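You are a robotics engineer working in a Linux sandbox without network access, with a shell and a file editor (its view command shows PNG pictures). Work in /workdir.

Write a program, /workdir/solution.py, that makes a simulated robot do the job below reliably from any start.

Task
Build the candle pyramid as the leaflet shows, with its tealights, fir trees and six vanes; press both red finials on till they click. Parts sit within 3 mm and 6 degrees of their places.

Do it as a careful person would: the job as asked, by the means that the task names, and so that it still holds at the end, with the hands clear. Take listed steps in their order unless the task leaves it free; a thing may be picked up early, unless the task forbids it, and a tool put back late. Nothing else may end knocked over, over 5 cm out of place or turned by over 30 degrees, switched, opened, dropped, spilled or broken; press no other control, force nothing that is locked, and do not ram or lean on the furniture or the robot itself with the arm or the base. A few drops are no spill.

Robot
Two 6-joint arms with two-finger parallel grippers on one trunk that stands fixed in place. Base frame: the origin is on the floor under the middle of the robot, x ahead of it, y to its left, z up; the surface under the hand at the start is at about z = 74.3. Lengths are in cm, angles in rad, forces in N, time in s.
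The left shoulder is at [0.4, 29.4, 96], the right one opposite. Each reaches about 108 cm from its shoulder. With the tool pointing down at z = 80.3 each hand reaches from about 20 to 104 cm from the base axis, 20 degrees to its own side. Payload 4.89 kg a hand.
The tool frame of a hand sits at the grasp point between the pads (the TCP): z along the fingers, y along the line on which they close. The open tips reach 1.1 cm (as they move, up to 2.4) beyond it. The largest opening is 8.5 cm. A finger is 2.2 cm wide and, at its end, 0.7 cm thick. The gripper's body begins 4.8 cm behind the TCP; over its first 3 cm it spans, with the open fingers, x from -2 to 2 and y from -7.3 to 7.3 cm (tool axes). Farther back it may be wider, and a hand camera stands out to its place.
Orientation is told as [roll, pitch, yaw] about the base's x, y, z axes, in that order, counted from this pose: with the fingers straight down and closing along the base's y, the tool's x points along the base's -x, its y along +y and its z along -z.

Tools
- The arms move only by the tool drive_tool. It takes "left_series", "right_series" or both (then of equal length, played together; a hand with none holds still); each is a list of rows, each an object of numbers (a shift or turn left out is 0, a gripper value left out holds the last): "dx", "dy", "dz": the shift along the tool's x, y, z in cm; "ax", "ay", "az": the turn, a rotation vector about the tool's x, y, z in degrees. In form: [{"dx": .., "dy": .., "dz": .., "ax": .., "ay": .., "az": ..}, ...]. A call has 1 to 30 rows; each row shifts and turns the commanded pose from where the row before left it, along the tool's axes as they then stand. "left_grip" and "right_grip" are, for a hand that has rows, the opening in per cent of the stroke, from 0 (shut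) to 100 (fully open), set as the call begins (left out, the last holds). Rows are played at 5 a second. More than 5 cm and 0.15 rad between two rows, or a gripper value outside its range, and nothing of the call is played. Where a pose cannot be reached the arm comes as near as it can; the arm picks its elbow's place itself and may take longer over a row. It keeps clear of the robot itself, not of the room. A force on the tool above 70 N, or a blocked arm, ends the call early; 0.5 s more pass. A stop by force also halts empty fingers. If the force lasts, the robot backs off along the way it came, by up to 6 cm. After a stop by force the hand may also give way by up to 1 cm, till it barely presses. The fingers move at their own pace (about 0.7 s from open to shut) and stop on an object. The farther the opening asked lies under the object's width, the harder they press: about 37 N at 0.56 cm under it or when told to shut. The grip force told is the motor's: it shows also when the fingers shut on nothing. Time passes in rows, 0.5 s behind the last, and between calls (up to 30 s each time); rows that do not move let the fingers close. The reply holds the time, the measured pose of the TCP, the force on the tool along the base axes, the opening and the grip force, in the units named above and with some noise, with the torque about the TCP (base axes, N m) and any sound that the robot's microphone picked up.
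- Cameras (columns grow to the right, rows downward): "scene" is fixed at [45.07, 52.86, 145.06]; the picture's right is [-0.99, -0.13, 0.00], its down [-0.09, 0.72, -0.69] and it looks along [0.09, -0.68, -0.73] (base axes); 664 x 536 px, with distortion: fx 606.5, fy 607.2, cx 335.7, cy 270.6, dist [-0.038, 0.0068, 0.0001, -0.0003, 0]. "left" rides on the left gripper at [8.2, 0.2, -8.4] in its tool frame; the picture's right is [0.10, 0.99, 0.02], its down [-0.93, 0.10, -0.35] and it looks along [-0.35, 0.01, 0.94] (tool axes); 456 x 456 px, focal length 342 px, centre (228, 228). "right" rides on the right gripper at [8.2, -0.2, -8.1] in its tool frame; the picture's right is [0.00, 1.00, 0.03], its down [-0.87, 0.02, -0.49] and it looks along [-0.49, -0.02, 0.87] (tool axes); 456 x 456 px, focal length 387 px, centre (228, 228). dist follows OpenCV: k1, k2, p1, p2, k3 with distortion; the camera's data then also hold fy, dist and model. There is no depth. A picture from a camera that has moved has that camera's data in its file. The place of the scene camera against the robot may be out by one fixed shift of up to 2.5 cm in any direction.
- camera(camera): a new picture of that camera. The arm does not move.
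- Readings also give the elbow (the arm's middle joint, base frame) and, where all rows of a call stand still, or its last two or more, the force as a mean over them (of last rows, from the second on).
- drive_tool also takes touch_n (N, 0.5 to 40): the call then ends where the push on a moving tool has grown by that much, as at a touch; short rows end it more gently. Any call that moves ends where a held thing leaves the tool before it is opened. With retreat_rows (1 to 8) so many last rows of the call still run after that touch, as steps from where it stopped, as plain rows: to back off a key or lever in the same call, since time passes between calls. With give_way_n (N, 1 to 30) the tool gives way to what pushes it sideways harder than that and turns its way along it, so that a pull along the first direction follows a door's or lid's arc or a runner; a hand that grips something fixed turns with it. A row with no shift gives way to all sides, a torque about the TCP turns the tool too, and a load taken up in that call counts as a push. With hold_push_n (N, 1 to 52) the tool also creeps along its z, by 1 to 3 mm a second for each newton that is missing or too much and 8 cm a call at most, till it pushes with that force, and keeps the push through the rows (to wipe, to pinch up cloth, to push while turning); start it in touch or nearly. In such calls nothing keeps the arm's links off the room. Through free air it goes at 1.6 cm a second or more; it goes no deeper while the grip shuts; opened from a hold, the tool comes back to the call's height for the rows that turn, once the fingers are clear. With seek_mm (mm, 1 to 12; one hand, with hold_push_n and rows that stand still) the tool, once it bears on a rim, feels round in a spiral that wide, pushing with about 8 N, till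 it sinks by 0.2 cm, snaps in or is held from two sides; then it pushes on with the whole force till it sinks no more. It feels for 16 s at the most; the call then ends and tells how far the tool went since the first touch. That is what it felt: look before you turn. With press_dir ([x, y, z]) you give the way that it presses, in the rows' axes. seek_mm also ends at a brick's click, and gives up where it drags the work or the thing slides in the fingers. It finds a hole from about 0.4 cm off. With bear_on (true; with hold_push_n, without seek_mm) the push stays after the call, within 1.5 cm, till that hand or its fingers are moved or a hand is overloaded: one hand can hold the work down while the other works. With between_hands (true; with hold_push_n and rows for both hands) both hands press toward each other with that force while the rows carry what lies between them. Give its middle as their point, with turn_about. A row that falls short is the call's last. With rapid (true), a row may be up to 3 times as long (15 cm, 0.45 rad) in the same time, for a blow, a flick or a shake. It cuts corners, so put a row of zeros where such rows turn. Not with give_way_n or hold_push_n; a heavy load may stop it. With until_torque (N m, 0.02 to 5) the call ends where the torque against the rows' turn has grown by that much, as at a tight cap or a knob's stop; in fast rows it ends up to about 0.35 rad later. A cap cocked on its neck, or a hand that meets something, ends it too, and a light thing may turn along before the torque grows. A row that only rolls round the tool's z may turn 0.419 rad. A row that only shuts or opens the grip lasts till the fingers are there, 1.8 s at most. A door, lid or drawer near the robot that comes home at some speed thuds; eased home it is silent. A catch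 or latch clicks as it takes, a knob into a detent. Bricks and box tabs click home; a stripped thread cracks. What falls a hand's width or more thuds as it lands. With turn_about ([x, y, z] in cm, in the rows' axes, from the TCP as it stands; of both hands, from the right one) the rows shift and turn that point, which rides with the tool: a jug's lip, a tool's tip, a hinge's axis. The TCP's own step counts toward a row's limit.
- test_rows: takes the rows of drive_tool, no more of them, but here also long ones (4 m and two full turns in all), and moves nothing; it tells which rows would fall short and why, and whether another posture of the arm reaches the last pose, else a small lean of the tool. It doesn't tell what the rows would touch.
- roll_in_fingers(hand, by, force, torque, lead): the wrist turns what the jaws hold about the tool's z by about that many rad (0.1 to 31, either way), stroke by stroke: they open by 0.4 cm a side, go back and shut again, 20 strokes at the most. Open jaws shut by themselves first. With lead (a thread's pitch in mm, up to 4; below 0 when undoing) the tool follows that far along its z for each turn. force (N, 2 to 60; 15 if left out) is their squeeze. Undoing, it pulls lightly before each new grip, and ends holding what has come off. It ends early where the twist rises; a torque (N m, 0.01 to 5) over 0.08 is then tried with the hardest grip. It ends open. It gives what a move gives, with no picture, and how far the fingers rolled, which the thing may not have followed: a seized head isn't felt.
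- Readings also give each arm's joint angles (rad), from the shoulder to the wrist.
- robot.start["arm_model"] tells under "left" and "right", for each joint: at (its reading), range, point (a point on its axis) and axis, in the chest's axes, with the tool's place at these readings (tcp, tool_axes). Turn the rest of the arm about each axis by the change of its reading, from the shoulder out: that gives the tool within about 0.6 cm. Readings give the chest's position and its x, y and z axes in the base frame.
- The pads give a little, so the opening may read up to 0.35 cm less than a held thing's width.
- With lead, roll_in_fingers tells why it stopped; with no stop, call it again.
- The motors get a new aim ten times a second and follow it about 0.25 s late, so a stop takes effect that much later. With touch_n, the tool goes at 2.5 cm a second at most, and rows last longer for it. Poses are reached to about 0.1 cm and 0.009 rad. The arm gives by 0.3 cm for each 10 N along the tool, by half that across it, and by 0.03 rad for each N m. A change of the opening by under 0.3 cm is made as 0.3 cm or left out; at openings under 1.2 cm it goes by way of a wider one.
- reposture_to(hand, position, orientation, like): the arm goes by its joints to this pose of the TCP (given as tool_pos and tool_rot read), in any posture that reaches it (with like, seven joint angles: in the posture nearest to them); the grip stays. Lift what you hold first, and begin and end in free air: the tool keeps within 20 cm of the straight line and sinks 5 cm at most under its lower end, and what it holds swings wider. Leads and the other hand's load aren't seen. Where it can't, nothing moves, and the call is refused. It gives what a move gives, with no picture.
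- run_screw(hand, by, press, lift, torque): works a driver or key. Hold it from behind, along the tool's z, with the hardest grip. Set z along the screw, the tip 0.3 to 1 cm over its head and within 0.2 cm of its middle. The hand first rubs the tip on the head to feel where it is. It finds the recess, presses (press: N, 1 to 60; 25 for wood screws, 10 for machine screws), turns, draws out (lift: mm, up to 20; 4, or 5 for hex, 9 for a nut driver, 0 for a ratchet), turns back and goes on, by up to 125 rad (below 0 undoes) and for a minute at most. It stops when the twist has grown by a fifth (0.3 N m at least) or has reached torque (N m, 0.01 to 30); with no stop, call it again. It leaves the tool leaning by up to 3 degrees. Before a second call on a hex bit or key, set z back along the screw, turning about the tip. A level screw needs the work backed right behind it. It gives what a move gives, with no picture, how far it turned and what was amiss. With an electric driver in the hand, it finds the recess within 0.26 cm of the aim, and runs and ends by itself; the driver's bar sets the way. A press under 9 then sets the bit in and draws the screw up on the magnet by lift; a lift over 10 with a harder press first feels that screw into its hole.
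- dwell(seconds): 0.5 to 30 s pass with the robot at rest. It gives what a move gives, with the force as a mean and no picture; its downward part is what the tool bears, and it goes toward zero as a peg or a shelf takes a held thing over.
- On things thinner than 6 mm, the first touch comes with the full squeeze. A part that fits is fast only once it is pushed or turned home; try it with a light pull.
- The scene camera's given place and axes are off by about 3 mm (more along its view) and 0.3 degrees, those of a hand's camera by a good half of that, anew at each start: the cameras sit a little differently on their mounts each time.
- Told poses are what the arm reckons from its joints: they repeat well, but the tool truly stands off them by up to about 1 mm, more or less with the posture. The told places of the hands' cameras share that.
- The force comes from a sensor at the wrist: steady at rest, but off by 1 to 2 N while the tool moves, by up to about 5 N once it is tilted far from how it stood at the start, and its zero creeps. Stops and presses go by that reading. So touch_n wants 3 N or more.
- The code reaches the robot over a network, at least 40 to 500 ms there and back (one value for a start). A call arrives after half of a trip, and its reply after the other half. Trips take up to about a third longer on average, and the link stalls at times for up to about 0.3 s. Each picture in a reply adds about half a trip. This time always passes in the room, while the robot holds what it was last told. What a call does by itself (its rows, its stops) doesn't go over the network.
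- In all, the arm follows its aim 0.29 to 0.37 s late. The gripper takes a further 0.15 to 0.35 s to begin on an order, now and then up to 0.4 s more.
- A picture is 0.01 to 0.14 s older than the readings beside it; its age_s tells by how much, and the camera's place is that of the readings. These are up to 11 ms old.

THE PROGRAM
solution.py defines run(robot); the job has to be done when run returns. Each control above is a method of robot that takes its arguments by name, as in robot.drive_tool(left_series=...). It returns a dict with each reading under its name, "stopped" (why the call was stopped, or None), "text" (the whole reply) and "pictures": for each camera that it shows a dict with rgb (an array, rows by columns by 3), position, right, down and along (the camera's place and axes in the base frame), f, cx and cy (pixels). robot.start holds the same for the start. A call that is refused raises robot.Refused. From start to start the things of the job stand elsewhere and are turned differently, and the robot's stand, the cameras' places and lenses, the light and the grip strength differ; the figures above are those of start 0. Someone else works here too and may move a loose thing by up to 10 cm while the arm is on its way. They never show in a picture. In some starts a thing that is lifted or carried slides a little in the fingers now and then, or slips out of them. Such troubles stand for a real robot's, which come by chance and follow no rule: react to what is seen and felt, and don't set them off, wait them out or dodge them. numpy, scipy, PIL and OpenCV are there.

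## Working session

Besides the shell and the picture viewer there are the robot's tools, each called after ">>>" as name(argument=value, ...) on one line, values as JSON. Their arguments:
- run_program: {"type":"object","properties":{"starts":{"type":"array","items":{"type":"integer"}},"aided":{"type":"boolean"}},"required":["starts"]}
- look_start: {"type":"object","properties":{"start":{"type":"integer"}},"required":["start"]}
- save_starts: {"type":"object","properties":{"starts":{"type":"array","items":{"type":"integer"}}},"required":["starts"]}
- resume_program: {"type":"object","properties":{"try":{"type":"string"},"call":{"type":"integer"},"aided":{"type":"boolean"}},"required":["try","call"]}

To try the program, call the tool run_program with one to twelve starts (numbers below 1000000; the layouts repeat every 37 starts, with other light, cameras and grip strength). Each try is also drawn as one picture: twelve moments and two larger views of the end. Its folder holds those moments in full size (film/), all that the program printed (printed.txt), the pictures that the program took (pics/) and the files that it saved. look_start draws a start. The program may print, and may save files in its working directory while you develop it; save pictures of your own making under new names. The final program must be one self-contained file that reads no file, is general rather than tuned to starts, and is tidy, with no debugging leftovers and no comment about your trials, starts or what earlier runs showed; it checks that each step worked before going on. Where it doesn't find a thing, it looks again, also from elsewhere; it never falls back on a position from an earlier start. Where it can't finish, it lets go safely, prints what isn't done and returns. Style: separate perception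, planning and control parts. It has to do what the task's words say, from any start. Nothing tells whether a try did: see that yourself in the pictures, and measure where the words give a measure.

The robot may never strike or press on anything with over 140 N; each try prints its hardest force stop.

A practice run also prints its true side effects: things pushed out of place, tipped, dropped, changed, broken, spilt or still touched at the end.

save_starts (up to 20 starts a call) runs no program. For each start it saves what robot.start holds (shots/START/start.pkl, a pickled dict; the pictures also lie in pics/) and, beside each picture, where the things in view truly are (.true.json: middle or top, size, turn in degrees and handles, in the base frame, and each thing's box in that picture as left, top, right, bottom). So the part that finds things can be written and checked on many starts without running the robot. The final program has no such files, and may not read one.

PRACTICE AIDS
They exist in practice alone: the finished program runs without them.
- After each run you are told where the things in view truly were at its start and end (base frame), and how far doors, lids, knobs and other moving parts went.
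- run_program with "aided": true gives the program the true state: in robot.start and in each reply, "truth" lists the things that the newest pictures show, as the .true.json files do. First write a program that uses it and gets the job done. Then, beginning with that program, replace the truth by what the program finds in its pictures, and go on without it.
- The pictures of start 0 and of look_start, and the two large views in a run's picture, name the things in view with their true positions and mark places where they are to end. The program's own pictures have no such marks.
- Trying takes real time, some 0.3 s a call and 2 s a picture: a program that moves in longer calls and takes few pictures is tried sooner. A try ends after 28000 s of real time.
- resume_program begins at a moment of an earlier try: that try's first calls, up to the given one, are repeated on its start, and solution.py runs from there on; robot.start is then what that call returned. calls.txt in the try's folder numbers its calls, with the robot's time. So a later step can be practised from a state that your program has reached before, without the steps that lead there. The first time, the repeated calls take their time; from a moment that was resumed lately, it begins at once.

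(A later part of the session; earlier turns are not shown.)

```bash
cd /workdir && awk '$3>=840 && $3<=1310' runs/036_start793/log.txt | grep -v " route \| there \| checked\| miss " | cut -d' ' -f2- | cut -c1-135 | awk '/pressing/{p=$0;n++;next} {if(n){print n"x "p;n=0} print}'; grep -o "^[0-9]* [0-9.]*\|'heard': '[^']*'" runs/036_start793/raw.txt | grep -B1 heard | grep -v "^--" | paste - - | cut -c1-160
```

```text
457 851 gripped False 1.78 1.72 14.10 [0.30 0.50 1.00]
459 853 refit finial 0.31 [-0.34 -0.01 0.02] [0.57 -0.46 0.10]
472 879 refit finial 0.39 [0.42 -0.05 0.09] [0.26 1.79 0.56] post 0.45 [0.08 0.01 0.08] [0.06 -0.08 4.12]
476 886 felt False 1.32 0.16 [-0.80 3.10 7.20]
18x 494 904 pressing [-0.80 4.80 52.10] [0.26 -0.02 -0.01] 0
499 908 refit finial 0.35 [-0.07 0.06 0.22] [0.02 -1.41 6.41] post 0.49 [-0.01 -0.02 -0.01] [0.06 -0.26 1.95]
499 908 placed finial [0.04 -0.02 0.14] [0.07 -1.21 -0.00]
499 908 state
505 919 inspected finial 0.38 1.37 92.29
505 919 pickup finial right 11.41 1.78 12.87 [30.52 16.31 76.81]
513 936 gripped False 1.78 1.76 15.50 [-0.10 -0.30 1.50]
515 938 refit finial 0.28 [-0.15 0.02 -0.04] [0.41 -5.59 -0.02]
525 960 refit finial 0.30 [0.31 -0.04 0.30] [-0.84 3.31 0.07] post 0.45 [0.16 0.15 -0.03] [0.09 -0.16 8.89]
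528 967 felt True 1.33 0.29 [1.70 0.80 4.20]
529 968 felt True 1.33 0.28 [1.60 0.60 3.80]
538 977 refit finial 0.33 [0.05 0.04 0.01] [0.03 -0.50 0.00] post 0.47 [-0.08 -0.03 -0.03] [-0.19 -0.11 22.24]
540 983 felt True 1.34 0.33 [1.00 1.50 3.60]
541 984 felt True 1.34 0.31 [1.10 1.30 3.90]
551 1000 refit finial 0.32 [-0.06 -0.02 -0.01] [0.33 0.69 -0.01] post 0.44 [0.05 0.01 0.04] [0.29 -0.65 -0.50]
553 1005 felt True 1.37 0.26 [1.30 1.00 2.90]
554 1007 felt True 1.37 0.26 [1.00 1.00 3.10]
563 1016 refit finial 0.30 [-0.06 -0.03 0.00] [-0.14 0.61 0.09] post 0.49 [-0.03 -0.02 -0.04] [-0.10 0.73 4.94]
568 1024 felt True 1.33 0.34 [1.40 1.00 3.10]
569 1026 felt True 1.33 0.34 [1.50 1.10 3.60]
578 1037 refit finial 0.30 [0.02 0.01 0.01] [-0.25 -0.22 0.13] post 0.47 [0.01 0.00 0.02] [-0.02 -0.46 3.68]
583 1045 felt True 1.32 0.32 [1.20 0.70 3.60]
584 1047 felt True 1.32 0.32 [1.80 0.70 4.00]
593 1058 refit finial 0.30 [0.03 0.00 0.02] [0.39 -0.59 0.05] post 0.47 [0.00 -0.01 0.00] [-0.36 -0.01 3.67]
596 1065 felt True 1.37 0.34 [1.80 1.10 3.50]
597 1066 felt True 1.37 0.33 [1.90 1.00 4.90]
599 1069 PRINT Setback: the finial does not go in.
605 1105 PRINT Setback: the finial needs another grip.
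618 1123 finial [0.60 0.11 0.08 0.06]
618 1123 collected {}
624 1134 inspected finial 0.50 3.94 92.74
624 1134 pickup finial right 9.30 1.78 23.30 [42.75 -8.31 76.88]
630 1148 gripped False 1.78 1.76 17.00 [0.30 0.40 -0.30]
632 1150 refit finial 0.45 [-0.25 -0.02 0.01] [-1.01 -2.43 0.04]
642 1167 refit finial 0.32 [0.29 0.04 0.17] [-0.50 0.26 -1.05] post 0.42 [-0.02 -0.01 -0.01] [0.62 0.48 16.33]
644 1173 felt True 1.42 0.20 [2.20 1.80 2.00]
645 1175 felt True 1.42 0.18 [2.10 1.80 2.00]
17x 662 1191 pressing [2.50 2.10 53.00] [0.40 0.00 0.09] 0
667 1196 refit finial 0.32 [-0.01 -0.01 0.09] [0.20 -1.91 -5.95] post 0.47 [-0.02 -0.02 -0.02] [0.02 -0.07 -0.01]
667 1196 placed finial [0.03 0.02 0.14] [0.30 -1.79 -0.00]
670 1203 refit finial 0.44 [-0.04 -0.03 0.21] [0.06 0.36 0.38]
673 1209 gripped False 1.78 1.72 16.90 [0.50 0.30 0.60]
20x 693 1228 pressing [-3.80 -0.40 50.40] [-0.28 0.06 0.74] 0
700 1241 refit finial 0.29 [-0.03 0.05 0.33] [-3.12 0.47 0.28]
700 1241 PRINT Setback: the finial is not clearly seen in its place.
713 1258 pyramid 0.65 [0.06 0.02 0.08]
716 1264 refit finial 0.24 [-0.00 0.13 -0.20] [4.87 3.31 0.73]
719 1270 gripped False 1.78 1.84 19.30 [0.40 1.40 0.20]
20x 739 1289 pressing [-2.10 4.40 49.30] [-0.31 0.02 0.73] 0
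745 1297 refit finial 0.43 [0.02 0.01 0.19] [0.70 -0.58 -0.05]
748 1303 gripped False 1.78 1.84 18.50 [0.10 0.50 0.40]
```

```bash
cd /workdir && ls runs | tail -8 && wc -l src/*.py && cat src/70_control.py
```

```text
035_start4
035_start452
036_start449
036_start562
036_start675
036_start788
036_start793
036_start902
    16 src/00_head.py
   382 src/10_geometry.py
   176 src/20_models.py
   283 src/30_fit.py
    47 src/35_calibrate.py
   269 src/40_find.py
    72 src/42_track.py
   122 src/45_scene.py
   148 src/50_kinematics.py
   171 src/55_routes.py
   340 src/60_grasps.py
    87 src/65_matings.py
   206 src/70_control.py
   469 src/80_job.py
  2788 total


# ============================================================================ control


def rows_through(start, poses):
    rows = []
    for before, after in zip([start, *poses], poses):
        step = inverse(before) @ after
        values = [*step[:3, 3], *turn_vector(step) / DEG]
        rows.append({key: round(float(v), 4) for key, v in zip(("dx", "dy", "dz", "ax", "ay", "az"), values)})
    return rows


def apart(first, second):
    """How far two poses are apart; 0.1 rad counts as much as 1 cm."""
    return max(norm((first - second)[:3, 3]), 10 * norm(turn_vector(first @ inverse(second))))


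def straight(start, goal, step):
    """Poses on the straight way to the goal, at most step apart."""
    count = int(np.ceil(max(apart(start, goal) / step, norm(turn_vector(goal @ inverse(start))) / 0.12, 1)))
    return np.array([blend(start, goal, k / count) for k in range(1, count + 1)])


class Rig:
    """Moves the arms, works the grippers and takes the pictures."""

    def __init__(self, robot):
        self.robot, self.scene, self.palettes, self.snaps = robot, None, {}, 0
        self.hands = [Hand(side, robot.start) for side in SIDES]

    def partner(self, hand):
        return self.hands[hand is self.hands[0]]

    def nearest(self, point):
        return min(self.hands, key=lambda hand: norm(hand.rest[:3, 3] - point))

    def ask(self, control, hand, poses, **options):
        try:
            return control(**{f"{hand.side}_series": rows_through(hand.aim, poses)}, **options)
        except self.robot.Refused as refusal:
            raise NoWay(f"the {hand.side} arm refused ({refusal})") from refusal

    def drive(self, hand, poses, opening=None, **options):
        """Plays the poses as rows. Returns whether a touch that was asked for ended them."""
        if opening is not None:
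            options[f"{hand.side}_grip"] = float(np.clip(100 * opening / 8.5, 0, 100))
        poses = list(poses)
        for _ in range(len(poses) // 30 + 6):
            if not poses:
                return False
            batch = poses[:30]
            reply = self.ask(self.robot.drive_tool, hand, batch, **options)
            for each in self.hands:
                each.read(reply)
            self.snaps += reply.get("heard", "").count("snap") - reply.get("heard", "").count("pop")
            stopped = reply["stopped"] or "out of reach" * ("out of reach" in reply["text"])
            if not stopped:
                hand.aim, poses = batch[-1], poses[30:]
            elif "as much as was asked" in stopped:
                run = (batch[-1] - hand.aim)[:3, 3]
                share = dot((hand.pose - hand.aim)[:3, 3], run) / (dot(run, run) + 1e-9)
                hand.aim = blend(hand.aim, batch[-1], np.clip(share, 0, 1))
                return True
            else:
                hand.aim = hand.pose
                NOTE("stopped", stopped[:70], hand.opening, hand.squeeze)
                if "left the tool" not in stopped:
                    break
                if hand.load and not self.holds(hand):
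                    self.scene.lost.append(hand.unload())
                    raise Slipped(f"a {self.scene.lost[-1].kind} slipped out of the fingers")
                poses = poses[np.argmin([apart(hand.pose, pose) for pose in batch]):]
        raise Setback(f"the {hand.side} arm did not arrive ({stopped})")

    def reaches(self, hand, poses):
        """Whether the robot itself would play the poses to the end."""
        return "fall short" not in self.ask(self.robot.test_rows, hand, poses[::-(len(poses) // 30 + 1)][::-1])["text"]

    def travel(self, hand, goal, opening=None):
        """Goes through free air to the goal if there is a way, and says whether there was."""
        crowd = self.partner(hand).spheres()
        for poses in itertools.islice(free_routes(hand, goal, self.scene, crowd, max(hand.opening, opening or 0)), 5):
            if self.reaches(hand, poses):
                hand.trail = [*hand.trail[-60:], *poses]
                self.drive(hand, poses, opening)
                hand.aim = blend(hand.aim, hand.pose, 0.25)
                return True
            NOTE("refused", hand.side, sphere_gaps(*hand.spheres(poses), *crowd).min(), poses, self.hands)
        return False

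    def go(self, hand, goal, opening=None):
        """Travels to the goal: if need be by way of the rest pose, or after the other arm has made way."""
        partner = self.partner(hand)
        if self.travel(hand, goal, opening):
            return
        for each in [hand] if partner.load else [partner, hand, partner]:
            if apart(each.pose, each.rest) > 1 and self.travel(each, each.rest) and self.travel(hand, goal, opening):
                return
        raise NoWay(f"no free way for the {hand.side} arm")

    def park(self, hand):
        """Takes the arm out of the way; a loaded one stays over the table if it can."""
        waiting = tool_pose(self.scene.board.point(-36 * hand.kinematics.mirror[1], -14, 14), np.zeros(3))
        if not (hand.load and self.travel(hand, waiting)) and apart(hand.pose, hand.rest) > 1:
            self.go(hand, hand.rest)

    def untangle(self):
        """Brings both arms to rest, in whichever order they can get there."""
        for hand in 2 * sorted(self.hands, key=lambda each: not each.load):
            if apart(hand.pose, hand.rest) > 1:
                self.travel(hand, hand.rest)

    def rise(self, hand, height):
        """Goes straight up to the height, as far as the arm reaches."""
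        poses = straight(hand.aim, shift(0, 0, max(height - hand.aim[2, 3], 0)) @ hand.aim, 3)
        self.drive(hand, poses[np.minimum.accumulate(hand.kinematics.slack(poses)) > 0])

    def slide(self, hand, goal, step=0.5, touch=None):
        """Goes straight to the goal; with touch (N) it stops at that force and says so."""
        return self.drive(hand, straight(hand.aim, goal, step), **({"touch_n": touch} if touch else {}))

    def centre(self, hand, goal, nose):
        """Goes to the goal and then nudges the tool until a point of it (nose) is in place."""
        if self.slide(hand, goal, 0.4, 4):
            return False
        for _ in range(3):
            miss = apply(goal, nose) - apply(hand.pose, nose)
            NOTE("miss", miss)
            if abs(miss[:2]).max() < 0.055:
                break
            self.slide(hand, shift(0.8 * miss * (abs(miss) > 0.05)) @ hand.aim)
        return True

    def set_fingers(self, hand, opening):
        self.drive(hand, [hand.aim], opening)

    def grip_gently(self, hand, width):
        """Closes in short strokes, each a little tighter, until the pads just hold."""
        for under in np.arange(0.13, 0.3, 0.02):
            self.set_fingers(hand, width - under + 0.4)
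            self.set_fingers(hand, width - under)
            first = hand.squeeze
            self.slide(hand, hand.aim)
            NOTE("gentle", under, first, hand.squeeze)
            if min(first, hand.squeeze) > 1.05:
                break

    def holds(self, hand):
        """Whether the hand still has its part. A gentle grip hardly shows in the readings, so there it looks."""
        return hand.grips or hand.load.kind == "tealight" and not is_gone(hand.load, self.view(hand), [])

    def back_off(self, hand):
        self.slide(hand, hand.aim @ shift(0, 0, -APPROACH), 1.2)

    def press(self, hand, direction, force=52):
        """Pushes harder and harder, up to the force, until something snaps home; then eases off."""
        start, snaps = hand.aim, self.snaps
        for _ in range(20):
            if self.snaps > snaps or -dot(hand.force, direction) > force:
                break
            self.slide(hand, shift(0.15 * direction) @ hand.aim)
            NOTE("pressing", hand.force, local(start, hand.pose[:3, 3]), self.snaps)
        self.slide(hand, start)

    def view(self, hand):
        """A picture by the hand's camera, taken once the arm has settled."""
        time.sleep(0.45)
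        picture = self.robot.camera(camera=hand.side)["pictures"][hand.side]
        hand.pose = told_pose(picture) @ inverse(hand.told_mount)
        view = View(picture, told_pose(picture) @ hand.correction, hand.side,
                    {each.side: each.pose for each in self.hands}, [each.fingers() for each in self.hands])
        view.palette = self.palettes.get(hand.side)
        return view

    def look(self, hand, target, distance, penalty, sees=None):
        """Brings the hand's camera to a good place (see vantages) and takes a picture there."""
        partner = self.partner(hand)
        crowd = partner.spheres() if partner.load else hand.neighbour
        trouble = NoWay(f"the {hand.side} camera finds no place to look from")
        for pose in itertools.islice(vantages(hand, target, distance, penalty, self.scene.obstacles(), crowd, sees), 4):
            try:
                self.go(hand, pose)
                return self.view(hand)
            except NoWay as setback:
                NOTE("look failed", str(setback))
                trouble = setback
        raise trouble

    def look_round(self, hand, points, elevation, screens, earlier=(), count=2):
        """Close views of some points from well apart, past the bodies that may screen them."""
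        target, views = points.mean(0), []
        screens = [body for body in screens if body.distance(points).min() > 0.3]

        def penalty(directions, _):
            return (25 * (np.arcsin(directions[:, 2]) - elevation * DEG) ** 2
                    + sum(14 * (directions @ unit(view.eye - target)) ** 2 for view in views)
                    + sum(5 * (directions @ unit(view.eye - target)) ** 2 for view in earlier))

        def sees(eye):
            return not any(body.screens(points, eye, 0.25).any() for body in screens)

        for _ in range(count):
            views.append(self.look(hand, target, 20, penalty, sees))
        return views
```

```bash
cd /workdir && cat src/80_job.py | head -520
```

```text
# ============================================================================ the job

# Views of each hand's half of the board: target, distance, direction to the camera (x counts
# outward), and the wrist's spin where the calibration needs a certain one.
OVERVIEW = [((30, -7), 46, (0, -0.1, 1), 0), ((28, -10), 42, (0.45, -0.5, 1), 0), ((30, -8), 44, (-0.6, -0.5, 1), 0),
            ((8, -12), 42, (0, -0.15, 1), 0), ((0, -3), 38, (-0.45, 0, 1), 90), ((0, 0), 25, (0, -1, 1), 0),
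            ((0, -3), 36, (0.2, 0.1, 1), -90)]
WATCH_ELEVATION = {"crossbar": 20, "finial": 20, "hub": 8, "vane": 40}
NUDGES = 0.1 * np.array([0 * EX, 0 * EX, EX, -EX, EY, -EY])
PATIENCE = 9


class Builder:
    """Builds the pyramid part by part, looking before and after each step."""

    def __init__(self, robot):
        self.rig, self.shunned, self.tries_with_grip, self.found_anew = Rig(robot), [], 0, False

    @property
    def scene(self):
        return self.rig.scene

    @property
    def holder(self):
        return next((hand for hand in self.rig.hands if hand.load), None)

    def build(self):
        self.persist(self.survey)
        for _ in range(3):
            for kind in JOINTS:
                while self.scene.free_seats(kind):
                    NOTE("state", self)
                    self.persist(self.install, kind)
                if kind == "finial":
                    self.persist(self.secure_finials)
            self.persist(self.audit)
            if not self.undone():
                return
        raise Setback("the pyramid does not pass its last check")

    def undone(self):
        built = [part.kind for part in self.scene.built()] if self.scene else []
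        jobs = [f"{count - built.count(kind)} x {kind}" for kind, count in COUNTS.items() if built.count(kind) < count]
        return jobs + ["the click of a finial"] * (self.rig.snaps < built.count("finial"))

    def stand_down(self):
        """Lays down what is held and takes the hands clear."""
        if self.holder:
            self.set_down(self.holder)
        self.rig.untangle()

    def persist(self, step, *arguments):
        """Tries a step until it works, each time with what the last try has shown."""
        self.shunned, self.found_anew = [], False
        trouble = None
        for _ in range(PATIENCE):
            try:
                if isinstance(trouble, NoWay):
                    self.rig.untangle()
                if isinstance(trouble, LostSight):
                    self.find_pyramid()
                return step(*arguments)
            except Setback as setback:
                print(f"Setback: {setback}.")
                trouble = setback
        raise trouble

    def install(self, kind):
        if self.holder and self.tries_with_grip >= 3:
            self.set_down(self.holder)
        if not self.holder:
            self.search()
            self.take_up(kind)
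        if kind == "vane" and not held_by_end(self.holder.load):
            self.hand_over(self.holder)
        self.tries_with_grip += 1
        plan = plan_seat(self.holder, self.scene, self.shunned)
        for _ in range(4):
            if plan and plan.turn:
                self.turn_rotor(plan.seat.carrier, plan.turn)
                plan = plan_seat(self.holder, self.scene, self.shunned)
        if plan is None or plan.turn:
            self.set_down(self.holder)
            raise Setback(f"the {kind} needs another grip")
        self.put_in(self.holder, plan.seat, plan.tool)

    # ------------------------------------------------------------------------ looking

    def overview(self, hand):
        board, outward = self.scene.board.pose, np.array([-hand.kinematics.mirror[1], 1, 1])
        views = [self.rig.look(hand, apply(board, outward * [*target, 0]), distance,
                               toward(board[:3, :3] @ (outward * direction), spin * DEG, 3 if spin else 0.5))
                 for target, distance, direction, spin in OVERVIEW]
        self.rig.park(hand)
        return views

    def survey(self):
        """Finds the base plate, calibrates the cameras on it and finds the parts."""
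        rig = self.rig
        pictures = dict(rig.robot.start["pictures"])
        for hand in rig.hands:
            rig.rise(hand, hand.rest[2, 3])
        if rig.scene:
            for hand in rig.hands:
                rig.park(hand)
            pictures = {name: rig.robot.camera(camera=name)["pictures"][name] for name in pictures}
        rig.scene = Scene(Body(BASE, rough_base([View(p, told_pose(p), name) for name, p in pictures.items()])))
        rig.scene.unseen = UNSURVEYED
        rig.park(rig.hands[1])
        views = [view for hand in rig.hands for view in self.overview(hand)]
        fit = calibrate(views)
        NOTE("calibrated", fit.support(), views)
        if fit.support() < 0.35:
            raise Setback("the base plate is not clearly seen")
        for view, pose in [(view, fit.camera(k)) for k, view in enumerate(views)]:
            view.pose, rig.palettes[view.camera] = pose, view.palette
        for hand in rig.hands:
            hand.correction = hand.correction @ fit.mount(hand.side)
        rig.scene = Scene(fit.bodies[0])
        self.collect(views, WHOLE_TABLE)

    def missing(self):
        known = [part.kind for part in self.scene.loose + self.scene.built()]
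        return {kind: COUNTS[kind] - known.count(kind) for kind in RESTS if known.count(kind) < COUNTS[kind]}

    def collect(self, views, area):
        scene = self.scene
        for kind, count in self.missing().items():
            scene.loose += find_parts(kind, count, views, scene, area)
        NOTE("collected", self.missing(), views, scene)

    def search(self):
        """Looks for parts that were lost sight of, round where they were."""
        rig, scene = self.rig, self.scene
        while scene.lost:
            part = scene.lost.pop()
            if part.kind not in self.missing():
                continue
            area, top = scene.area_round(part.middle, 15), local(scene.board.pose, part.point(part.shape.bounds[1]))[2]
            for hand in rig.hands:
                rig.rise(hand, scene.board.pose[2, 3] + top + 8)
            target = np.r_[part.middle[:2], scene.board.pose[2, 3] - 1]
            self.collect(self.look_down(target, box(*area, TABLE_Z, min(top, 2 * part.shape.radius))), area)

    def comb(self, kind):
        """Looks over the whole table for a part of a kind, and then more closely, patch by patch."""
        rig, scene = self.rig, self.scene
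        self.collect([view for hand in rig.hands for view in self.overview(hand)], WHOLE_TABLE)
        for target in scene.board.point(lattice((0, -22, -44, 22, 44), (-17, 9), [MAT_Z])):
            if not scene.lying(kind):
                self.collect(self.look_down(target), scene.area_round(target, 16))

    def find_pyramid(self):
        """Finds the base plate again, in case someone has moved it with all that is built on it."""
        rig, scene, base = self.rig, self.scene, self.scene.base
        top = max(part.corners[:, 2].max() for part in scene.riders(base))
        for hand in rig.hands:
            rig.rise(hand, top + 8)
        views = self.look_down(base.middle, box(*scene.area_round(base.middle, 20), TABLE_Z, top - base.pose[2, 3]))
        fit = refound_base(base, scene.built(), views)
        NOTE("pyramid", fit.support(), local(base.pose, fit.bodies[0].pose[:3, 3]), views, scene)
        if fit.support() > 0.3:
            scene.move_pyramid(fit.bodies[0].pose)
            self.found_anew = True

    def expect(self, part, rating):
        """Doubts the pyramid's place if a part of it is rated poorly; less readily once it has been found anew."""
        if rating < (0.15 if self.found_anew else 0.32):
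            raise LostSight(f"the {part.kind} is not clearly seen in its place")

    def look_down(self, target, *unknown):
        """Three views from above by a free hand. The arms keep out of the unknown boxes."""
        rig, holder = self.rig, self.holder
        self.scene.unseen = [Shape([each], spacing=5.0) for each in unknown]
        try:
            if holder:
                rig.park(holder)
            return [rig.look(rig.partner(holder) if holder else rig.nearest(target), target, 38, toward(direction))
                    for direction in ((-0.4, 0.5, 1), (0.1, 0, 1), (-0.4, -0.5, 1))]
        finally:
            self.scene.unseen = []

    def check_loose(self, view):
        """Notices parts that someone has moved."""
        gone = [part for part in self.scene.loose if is_gone(part, view, self.scene.things(part))]
        NOTE("checked", [part.kind for part in gone], view, self.scene)
        for part in gone:
            self.scene.lose(part)
        if gone:
            raise Setback(f"a {gone[0].kind} is no longer where it was")

    def inspect(self, hand, part):
        """Takes a close look at a loose part."""
        others = self.scene.things(part)
        points = np.array([part.middle, part.point(0, 0, part.shape.middle[2])]) + 0.4 * EZ
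        views = self.rig.look_round(hand, points, 50, others)
        found, rating = best_fit(variants(part), views, others, ground=self.scene, close=True)
        NOTE("inspected", part.kind, rating, apart(found.pose, part.pose), tilt_of(found.pose) / DEG, views, part, found, others)
        if rating < 0.15:
            self.scene.lose(part)
            raise Setback(f"a {part.kind} is not where it was")
        part.pose = found.pose

    def refit(self, views, *bodies):
        """Brings the poses of a part and of its carrier up to date; returns their ratings."""
        scene, loads = self.scene, [hand.load for hand in self.rig.hands if hand.load]
        rotors = {body: scene.built(RIDERS[body.kind]) for body in bodies if body.kind in RIDERS}
        for rotor, riders in rotors.items():
            if riders:
                scene.move(rotor, rotor.pose @ turn(EZ * spin_of(rotor, riders, views, scene.things() + loads)))
        others = [body for body in scene.things() + loads if body not in bodies]
        guesses = [best_fit(slid(body), views, scene.things(), close_play, close=True)[0]
                   if body.holder and len(views) > 1 else body for body in bodies]
        fits = fit_together(guesses, views, others, [rotor for rotor in rotors if not rotors[rotor]])
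        NOTE("refit", [(b.kind, r, local(b.pose, f.pose[:3, 3]), turn_vector(inverse(b.pose) @ f.pose) / DEG) for b, (f, r) in zip(bodies, fits)], views, bodies, fits, others)
        for body, (found, rating) in reversed(list(zip(bodies, fits))):
            if rating > 0.15:
                scene.move(body, found.pose)
        return [rating for _, rating in fits]

    def is_seated(self, seat, views):
        """Whether the seat's part sits right. In doubt it looks closely; a part that doesn't is struck off."""
        rig, scene, part = self.rig, self.scene, seat.part
        if self.refit(views, part, seat.carrier)[0] > 0.15 and seat.is_met:
            return True
        hand = rig.nearest(part.middle)
        top = seat.perches()[0].point(0, 0, 0.8 * part.shape.bounds[1][2])
        views = rig.look_round(hand, top[None], 30, scene.things(part), count=3)
        if self.refit(views, seat.carrier)[0] < 0.3:
            self.find_pyramid()
            self.refit(views, seat.carrier)
        guesses = [guess for perch in seat.perches() for guess in variants(perch)] + [part]
        found, rating = best_fit(guesses, views, scene.things(part), lambda _: spread(0.4, 8), close=True)
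        NOTE("inspected", part.kind, rating, apart(found.pose, part.pose), tilt_of(found.pose) / DEG, views, part, found, scene.things(part))
        part.pose = found.pose
        if rating > 0.15 and seat.is_met:
            return True
        scene.empty(seat)
        (scene.loose if rating > 0.2 else scene.lost).append(part)
        return False

    def audit(self):
        """Looks the whole pyramid over from both sides."""
        rig, scene, views = self.rig, self.scene, []
        rig.untangle()
        for hand in rig.hands:
            for wanted in hand.kinematics.mirror * [(-0.9, 0.3, 0.45), (0.1, 0.9, 0.7)]:
                views.append(rig.look(hand, scene.base.point(0, 0, 10), 32, toward(wanted)))
            rig.park(hand)
        for seat in list(scene.seats):
            if seat.part and not self.is_seated(seat, views):
                print(f"A {seat.kind} has left its place.")

    # ------------------------------------------------------------------------ handling

    def close_on(self, hand, tool, grasp, gently=False):
        """Feels its way to the tool pose and grips; lets go again if nothing of that width is there."""
        rig = self.rig
        blocked = rig.slide(hand, tool @ shift(0, 0, -0.6), 0.5, 4) or rig.slide(hand, tool, 0.2, 4)
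        if not blocked or apart(hand.pose, tool) < 0.3:
            if gently:
                rig.grip_gently(hand, grasp.width)
            else:
                rig.set_fingers(hand, grasp.width - 0.8)
            NOTE("gripped", blocked, grasp.width, hand.opening, hand.squeeze, hand.force)
            if hand.grips and abs(hand.opening - grasp.width) < 0.45:
                return
            rig.set_fingers(hand, max(grasp.opening, hand.opening + 0.6))
        rig.back_off(hand)
        raise Setback("the fingers met something" if blocked else "the grip missed")

    def grip_built(self, hand, part, tool, grasp):
        """Grips a part of the pyramid, after making sure that it is still there."""
        self.shunned.append(tool)
        self.rig.go(hand, tool @ shift(0, 0, -APPROACH), grasp.opening)
        self.expect(part, *self.refit([self.rig.view(hand)], part))
        self.close_on(hand, tool, grasp)

    def choose(self, parts, kind):
        """The best pickup of one of the parts. If all are hemmed in, it pushes one into the open for the next try."""
        try:
            return plan_pickup(parts, kind, self.rig.hands, self.scene, self.shunned)
        except Hemmed:
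            self.shove(parts[0])
            raise

    def shove(self, part):
        rig = self.rig
        self.inspect(rig.nearest(part.middle), part)
        hand, start, end = plan_shove(part, rig.hands, self.scene, self.shunned)
        NOTE("shove", part.kind, hand.side, part.middle, start[:3, 3], start[:3, 2], (end - start)[:3, 3])
        self.shunned.append(start)
        rig.go(hand, start @ shift(0, 0, -APPROACH), 0)
        self.scene.lose(part)
        if not rig.slide(hand, start, 0.4, 4) or apart(hand.pose, start) < 0.5:
            rig.slide(hand, shift((end - start)[:3, 3]) @ hand.aim, 0.4, 4)
        rig.back_off(hand)

    def take_up(self, kind):
        rig, scene = self.rig, self.scene
        if not scene.lying(kind):
            self.comb(kind)
        plan = self.choose(scene.lying(kind), kind)
        self.inspect(plan.hand, plan.part)
        plan = self.choose([plan.part], kind)
        hand, part = plan.hand, plan.part
        NOTE("pickup", kind, hand.side, plan.cost, plan.grasp.width, angle_between(plan.tool[:3, 2], -EZ) / DEG, plan.tool[:3, 3])
        rig.go(hand, plan.tool @ shift(0, 0, -APPROACH), plan.grasp.opening)
        self.check_loose(rig.view(hand))
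        self.shunned.append(plan.tool)
        self.close_on(hand, plan.tool, plan.grasp, gently=kind == "tealight")
        scene.loose.remove(part)
        hand.load, self.tries_with_grip = Body(part.shape, plan.grasp.held, part.scale, hand.side), 0
        rig.slide(hand, shift(0, 0, max(4, lift_of(kind))) @ hand.aim, 0.7)
        self.check_load(hand)

    def check_load(self, hand):
        """Makes sure that the hand has its part, and sees how it lies in the fingers; doubt counts against the grip."""
        if not self.rig.holds(hand):
            part = self.release(hand)
            self.scene.lost.append(part)
            raise Slipped(f"the {part.kind} is not in the fingers")
        if self.refit([self.rig.view(hand)], hand.load)[0] < 0.15:
            self.tries_with_grip += 1

    def release(self, hand):
        part = hand.unload()
        self.rig.set_fingers(hand, max(hand.opening + 0.9, 1.25))
        return part

    def set_down(self, hand):
        tool = plan_set_down(hand, self.rig.hands, self.scene)
        self.rig.go(hand, shift(0, 0, 3) @ tool)
        self.rig.slide(hand, shift(0, 0, -0.5) @ tool, 0.2, 4)
        self.scene.lost.append(self.release(hand))
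        self.rig.back_off(hand)

    def hand_over(self, giver):
        """Passes a vane to the other hand, which takes it by the end of its blade."""
        rig, taker, vane = self.rig, self.rig.partner(giver), giver.load
        self.tries_with_grip += 1
        rig.go(giver, plan_handover(giver, taker, self.scene, self.shunned)[0])
        views = [rig.view(giver)]
        views += rig.look_round(taker, apply(giver.pose, vane.point(np.array([[0, 0, 0.4], [6, 0, 1]]))), 20, [], views)
        if self.refit(views, vane)[0] < 0.15:
            raise Setback("the vane is not clearly seen")
        give, grasp = plan_handover(giver, taker, self.scene, self.shunned)
        self.shunned.append(give)
        rig.go(giver, give)
        if not rig.travel(taker, give @ vane.pose @ grasp.tool @ shift(0, 0, -APPROACH), grasp.opening):
            rig.untangle()
            rig.go(giver, give)
            rig.go(taker, give @ vane.pose @ grasp.tool @ shift(0, 0, -APPROACH), grasp.opening)
        self.refit(views[1:] + [rig.view(giver), rig.view(taker)], vane)
        self.close_on(taker, giver.pose @ vane.pose @ grasp.tool, grasp)
        taker.load, self.tries_with_grip = Body(vane.shape, grasp.held, vane.scale, taker.side), 0
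        self.release(giver)
        rig.back_off(giver)
        self.check_load(taker)

    def turn_rotor(self, rotor, angle):
        """Turns the turntable or the hub with the free hand."""
        rig, hand = self.rig, self.rig.partner(self.holder)
        rig.park(self.holder)
        grasp, tools = plan_turning(hand, rotor, angle, self.scene, self.shunned)
        NOTE("turning", rotor.kind, angle / DEG, len(tools))
        self.grip_built(hand, rotor, tools[0], grasp)
        try:
            rig.drive(hand, tools[1:])
        finally:
            self.scene.move(rotor, hand.aim @ inverse(tools[0]) @ rotor.pose)
            rig.set_fingers(hand, grasp.width + 0.45)
            rig.back_off(hand)
        self.refit([rig.view(hand)], rotor)

    def watch(self, hand, mating, count=2):
        """Views of a mating by the hand that holds the part and by the other one."""
        rig, views = self.rig, [self.rig.view(hand)]
        screens = self.scene.things(mating.target) + [hand.fingers()]
        elevation = WATCH_ELEVATION.get(mating.seat.kind, 32)
        return views + rig.look_round(rig.partner(hand), mating.points(hand), elevation, screens, views, count)

    def engage(self, hand, mating):
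        """Lines the nose up over the mouth by sight and feels it in."""
        rig, scene = self.rig, self.scene
        for nudge in NUDGES:
            rig.slide(hand, mating.tool(hand, mating.standoff, scene), 0.5, 4)
            held, target = self.refit(self.watch(hand, mating), hand.load, mating.target)
            if held < 0.15:
                self.check_load(hand)
            else:
                self.expect(mating.target, target)
            hover, nose = mating.tool(hand, mating.standoff, scene), hand.load.point(mating.nose)
            miss = norm(apply(hover, nose) - apply(hand.pose, nose))
            if held < 0.15 or miss > 1 or apart(hand.pose, hover) > 1.5:
                raise Setback(f"the {hand.load.kind} is not over its place")
            if miss > 0.5:
                continue
            if (rig.centre(hand, shift(nudge) @ mating.tool(hand, 0.35, scene), nose)
                    and self.feel_in(hand, mating.axis, mating.height(hand) + mating.depth)):
                return
            rig.slide(hand, shift((mating.standoff - mating.height(hand)) * mating.axis) @ hand.aim)
        raise Setback(f"the {hand.load.kind} does not go in")

    def feel_in(self, hand, axis, distance):
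        """Sinks gently by a distance, for as long as the part gives way; says if it got there."""
        start, goal = hand.pose, shift(-(distance + 0.1) * axis) @ hand.aim
        left = distance
        while True:
            touched = self.rig.slide(hand, goal, 0.13, 4)
            before, left = left, distance - dot((start - hand.pose)[:3, 3], axis)
            NOTE("felt", touched, distance, left, hand.force)
            if not touched or left < 0.12 or before - left < 0.1:
                return left < 0.25

    def lower_in(self, hand, seat):
        rig, scene, snaps = self.rig, self.scene, self.rig.snaps
        for mating in plan_matings(hand, seat, scene):
            self.engage(hand, mating)
        if seat.kind == "crossbar":
            mating.slant = 0
            rig.slide(hand, mating.tool(hand, 0.5 - seat.depth, scene), 0.15, 8)
            self.feel_in(hand, mating.axis, mating.height(hand) + seat.depth)
        if seat.kind == "finial" and rig.snaps == snaps:
            rig.press(hand, -mating.axis)

    def put_in(self, hand, seat, tool):
        rig, scene, above = self.rig, self.scene, shift(0, 0, lift_of(seat.kind)) @ tool
        self.shunned.append(tool)
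        rig.go(hand, above)
        try:
            self.lower_in(hand, seat)
            part = self.release(hand)
        except Slipped:
            part = scene.lost.pop()
            rig.set_fingers(hand, hand.opening + 1.7)
        except Setback:
            rig.rise(hand, above[2, 3])
            raise
        scene.fill(seat, part)
        rig.back_off(hand)
        if not self.is_seated(seat, [rig.view(each) for each in rig.hands]):
            raise Setback(f"the {seat.kind} does not sit in its place")

    def secure_finials(self):
        """Presses the finials from above until each has been heard to click."""
        rig, finials = self.rig, self.scene.built("finial")
        for finial in sorted(finials, key=lambda part: -part.middle[2]):
            if rig.snaps < len(finials):
                plan = plan_pressing(finial, rig.hands, self.scene)
                self.grip_built(plan.hand, finial, plan.tool, plan.grasp)
                rig.press(plan.hand, -EZ)
                rig.set_fingers(plan.hand, plan.grasp.opening)
                rig.back_off(plan.hand)


def run(robot):
    builder = Builder(robot)
    try:
        builder.build()
        print("The pyramid is built.")
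    except Setback as setback:
        print(f"Stopped: {setback}. Not done: {', '.join(builder.undone()) or 'the last check'}.")
    try:
        builder.persist(builder.stand_down)
    except Setback as setback:
        print(f"The hands could not be cleared: {setback}.")
```

```bash
cd /workdir && ls runs/036_start793 && grep -n -E "pressing|felt|Setback|setback|gripped|state" runs/036_start793/log.txt | awk -F: '$1>0' | cut -c1-170 | awk '/finial/||1' | sed -n '1,400p' | grep -n -E "pressing" | sed -n '1,80p' | cut -c1-150; head -c 600 runs/036_start793/raw.txt
```

```text
calls.txt
film
film.png
log.pkl
log.txt
pics
printed.txt
raw.txt
solution.py
40:296:1076771 477 887 pressing [-0.80 3.10 9.00] [-0.19 0.06 -0.12] 0
41:297:1077013 478 888 pressing [-0.50 3.00 11.70] [-0.10 0.05 -0.12] 0
42:298:1077255 479 889 pressing [-1.00 2.80 13.40] [0.01 0.07 -0.10] 0
43:299:1077497 480 890 pressing [-0.70 2.50 13.70] [0.06 0.03 -0.08] 0
44:300:1077739 481 891 pressing [-0.40 2.30 15.90] [0.11 0.03 -0.07] 0
45:301:1077981 482 892 pressing [-0.60 3.10 18.60] [0.13 0.04 -0.04] 0
46:302:1078223 483 893 pressing [-0.70 2.90 20.50] [0.13 0.06 -0.06] 0
47:303:1078465 484 894 pressing [-0.40 3.00 24.30] [0.16 0.06 -0.07] 0
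48:304:1078707 485 895 pressing [-0.60 3.30 26.30] [0.16 0.04 -0.04] 0
49:305:1078949 486 896 pressing [-0.50 2.60 28.80] [0.18 0.05 -0.05] 0
50:306:1079191 487 897 pressing [-0.20 2.40 32.80] [0.20 0.00 -0.06] 0
51:307:1079433 488 898 pressing [-0.70 4.30 34.90] [0.19 -0.02 -0.04] 0
52:308:1079675 489 899 pressing [-0.50 2.70 38.50] [0.22 -0.02 -0.07] 0
53:309:1079917 490 900 pressing [-1.10 4.50 40.60] [0.22 -0.03 -0.04] 0
54:310:1080159 491 901 pressing [-0.10 3.90 43.00] [0.25 -0.03 -0.07] 0
55:311:1080401 492 902 pressing [-1.00 4.20 46.80] [0.24 0.00 -0.01] 0
56:312:1080643 493 902 pressing [-0.20 2.80 48.50] [0.25 0.01 -0.02] 0
57:313:1080885 494 904 pressing [-0.80 4.80 52.10] [0.26 -0.02 -0.01] 0
77:395:1263771 646 1176 pressing [2.80 1.90 5.00] [0.01 -0.05 -0.02] 0
78:396:1264013 647 1176 pressing [3.00 1.80 7.70] [0.03 -0.05 -0.02] 0
79:397:1264255 648 1177 pressing [2.60 2.10 9.90] [0.08 -0.05 -0.05] 0
80:398:1264497 649 1178 pressing [2.50 2.00 10.30] [0.19 -0.02 -0.01] 0
81:399:1264739 650 1179 pressing [2.70 2.10 13.30] [0.24 -0.04 0.01] 0
82:400:1264981 651 1180 pressing [2.00 2.30 16.50] [0.24 -0.06 0.08] 0
83:401:1265223 652 1181 pressing [2.20 2.40 19.50] [0.25 -0.05 0.06] 0
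84:402:1265465 653 1182 pressing [2.70 1.50 24.60] [0.29 0.01 0.07] 0
85:403:1265707 654 1183 pressing [2.90 2.40 27.30] [0.30 0.00 0.05] 0
86:404:1265949 655 1184 pressing [2.40 2.10 29.40] [0.29 -0.03 0.10] 0
87:405:1266191 656 1185 pressing [2.50 2.60 33.50] [0.32 -0.03 0.08] 0
88:406:1266433 657 1186 pressing [2.80 2.60 36.10] [0.35 -0.02 0.05] 0
89:407:1266675 658 1187 pressing [2.70 0.90 40.20] [0.35 0.01 0.09] 0
90:408:1266917 659 1188 pressing [3.00 2.70 42.80] [0.37 0.02 0.07] 0
91:409:1267159 660 1189 pressing [2.50 2.20 47.60] [0.37 0.00 0.10] 0
92:410:1267401 661 1190 pressing [2.60 2.20 50.60] [0.39 0.02 0.07] 0
93:411:1267643 662 1191 pressing [2.50 2.10 53.00] [0.40 0.00 0.09] 0
95:417:1283193 674 1210 pressing [0.50 0.40 3.10] [0.01 0.06 0.07] 0
96:418:1283435 675 1210 pressing [0.20 0.20 7.30] [-0.01 0.07 0.10] 0
97:419:1283677 676 1212 pressing [0.30 0.00 8.90] [-0.03 0.07 0.16] 0
98:420:1283919 677 1212 pressing [0.20 0.70 9.60] [-0.01 0.05 0.24] 0
99:421:1284161 678 1213 pressing [-0.20 0.50 11.10] [-0.01 0.06 0.36] 0
100:422:1284403 679 1214 pressing [0.10 0.40 12.00] [-0.02 0.04 0.46] 0
101:423:1284645 680 1215 pressing [-0.50 0.40 12.20] [-0.07 0.08 0.65] 0
102:424:1284887 681 1216 pressing [-0.20 0.40 13.50] [-0.03 0.04 0.65] 0
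103:425:1285129 682 1217 pressing [-0.30 0.40 15.50] [-0.05 0.03 0.75] 0
104:426:1285371 683 1218 pressing [-0.70 0.30 19.50] [-0.09 0.04 0.76] 0
105:427:1285613 684 1219 pressing [-1.10 0.20 21.90] [-0.12 0.07 0.72] 0
106:428:1285855 685 1220 pressing [-1.40 -0.30 24.30] [-0.15 0.08 0.72] 0
107:429:1286097 686 1221 pressing [-1.70 0.10 28.50] [-0.15 0.08 0.73] 0
108:430:1286339 687 1222 pressing [-2.00 -0.40 30.80] [-0.19 0.05 0.74] 0
109:431:1286581 688 1223 pressing [-2.40 0.10 35.50] [-0.18 0.04 0.74] 0
110:432:1286823 689 1224 pressing [-2.40 0.20 37.30] [-0.17 0.03 0.74] 0
111:433:1287065 690 1225 pressing [-2.60 0.00 41.70] [-0.19 0.04 0.74] 0
112:434:1287307 691 1226 pressing [-2.80 -0.20 44.00] [-0.21 0.04 0.74] 0
113:435:1287549 692 1227 pressing [-3.40 -0.50 48.20] [-0.25 0.05 0.74] 0
114:436:1287791 693 1228 pressing [-3.80 -0.40 50.40] [-0.28 0.06 0.74] 0
117:448:1313307 720 1271 pressing [0.70 1.20 2.70] [-0.02 0.03 0.07] 0
118:449:1313549 721 1272 pressing [0.30 1.50 7.10] [-0.05 0.03 0.08] 0
119:450:1313791 722 1273 pressing [0.50 1.30 8.80] [-0.09 0.01 0.10] 0
120:451:1314033 723 1274 pressing [0.40 1.90 8.40] [-0.14 0.01 0.21] 0
121:452:1314275 724 1275 pressing [0.60 1.70 9.00] [-0.11 0.02 0.40] 0
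122:453:1314517 725 1276 pressing [0.00 1.80 11.00] [-0.13 -0.03 0.43] 0
123:454:1314759 726 1277 pressing [0.40 1.40 12.50] [-0.13 -0.00 0.49] 0
124:455:1315001 727 1278 pressing [0.50 1.50 11.10] [-0.15 0.03 0.75] 0
125:456:1315243 728 1278 pressing [0.60 1.30 13.30] [-0.12 0.02 0.75] 0
126:457:1315485 729 1280 pressing [0.80 1.90 17.20] [-0.13 0.01 0.75] 0
127:458:1315727 730 1280 pressing [0.10 1.90 20.00] [-0.16 0.03 0.75] 0
128:459:1315969 731 1281 pressing [-0.10 2.70 23.90] [-0.17 0.02 0.75] 0
129:460:1316211 732 1282 pressing [-0.60 2.80 26.40] [-0.18 0.01 0.75] 0
130:461:1316453 733 1283 pressing [-0.80 3.40 30.50] [-0.20 0.03 0.73] 0
131:462:1316695 734 1284 pressing [-0.90 3.60 33.00] [-0.23 0.02 0.73] 0
132:463:1316937 735 1285 pressing [-1.20 3.50 36.60] [-0.22 0.06 0.74] 0
133:464:1317179 736 1286 pressing [-1.80 4.20 39.60] [-0.30 0.00 0.72] 0
134:465:1317421 737 1287 pressing [-1.70 4.30 42.80] [-0.27 0.01 0.72] 0
135:466:1317663 738 1288 pressing [-1.50 4.70 45.10] [-0.25 -0.01 0.72] 0
136:467:1317905 739 1289 pressing [-2.10 4.40 49.30] [-0.31 0.02 0.73] 0
138:471:1325222 749 1304 pressing [-0.10 0.30 4.90] [-0.07 0.00 -0.03] 0
139:472:1325464 750 1305 pressing [-0.20 0.50 6.10] [-0.03 0.01 0.08] 0
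140:473:1325706 751 1306 pressing [-0.40 0.70 9.20] [-0.08 0.01 0.11] 0
141:474:1325948 752 1307 pressing [0.10 0.50 9.90] [-0.03 0.01 0.21] 0
142:475:1326190 753 1308 pressing [-0.10 0.70 11.70] [-0.09 0.01 0.33] 0
1 1.1 {'left_series': 2} [] {}
2 2.7 {'right_series': 4} [] {}
4 5.9 {'right_series': 11} [] {}
6 8.4 {'left_series': 7} [] {}
9 11.2 {'left_series': 6} [] {}
12 14.9 {'left_series': 10} [] {}
15 18.4 {'left_series': 9} [] {}
18 23.6 {'left_series': 18} [] {}
21 27.2 {'left_series': 10} [] {}
24 32.4 {'left_series': 18} [] {}
27 37.6 {'left_series': 18} [] {}
29 40.2 {'right_series': 8} [] {}
32 43.2 {'right_series': 7} [] {}
35 47.2 {'right_series': 12} [] {}
38 50.2 {'right_series': 7} [] {}
41 54.4 {'right_series': 13} [] {}
44 58.2 {'right_series': 11} [] {}
47 63.7 {'right_series': 19} []
```

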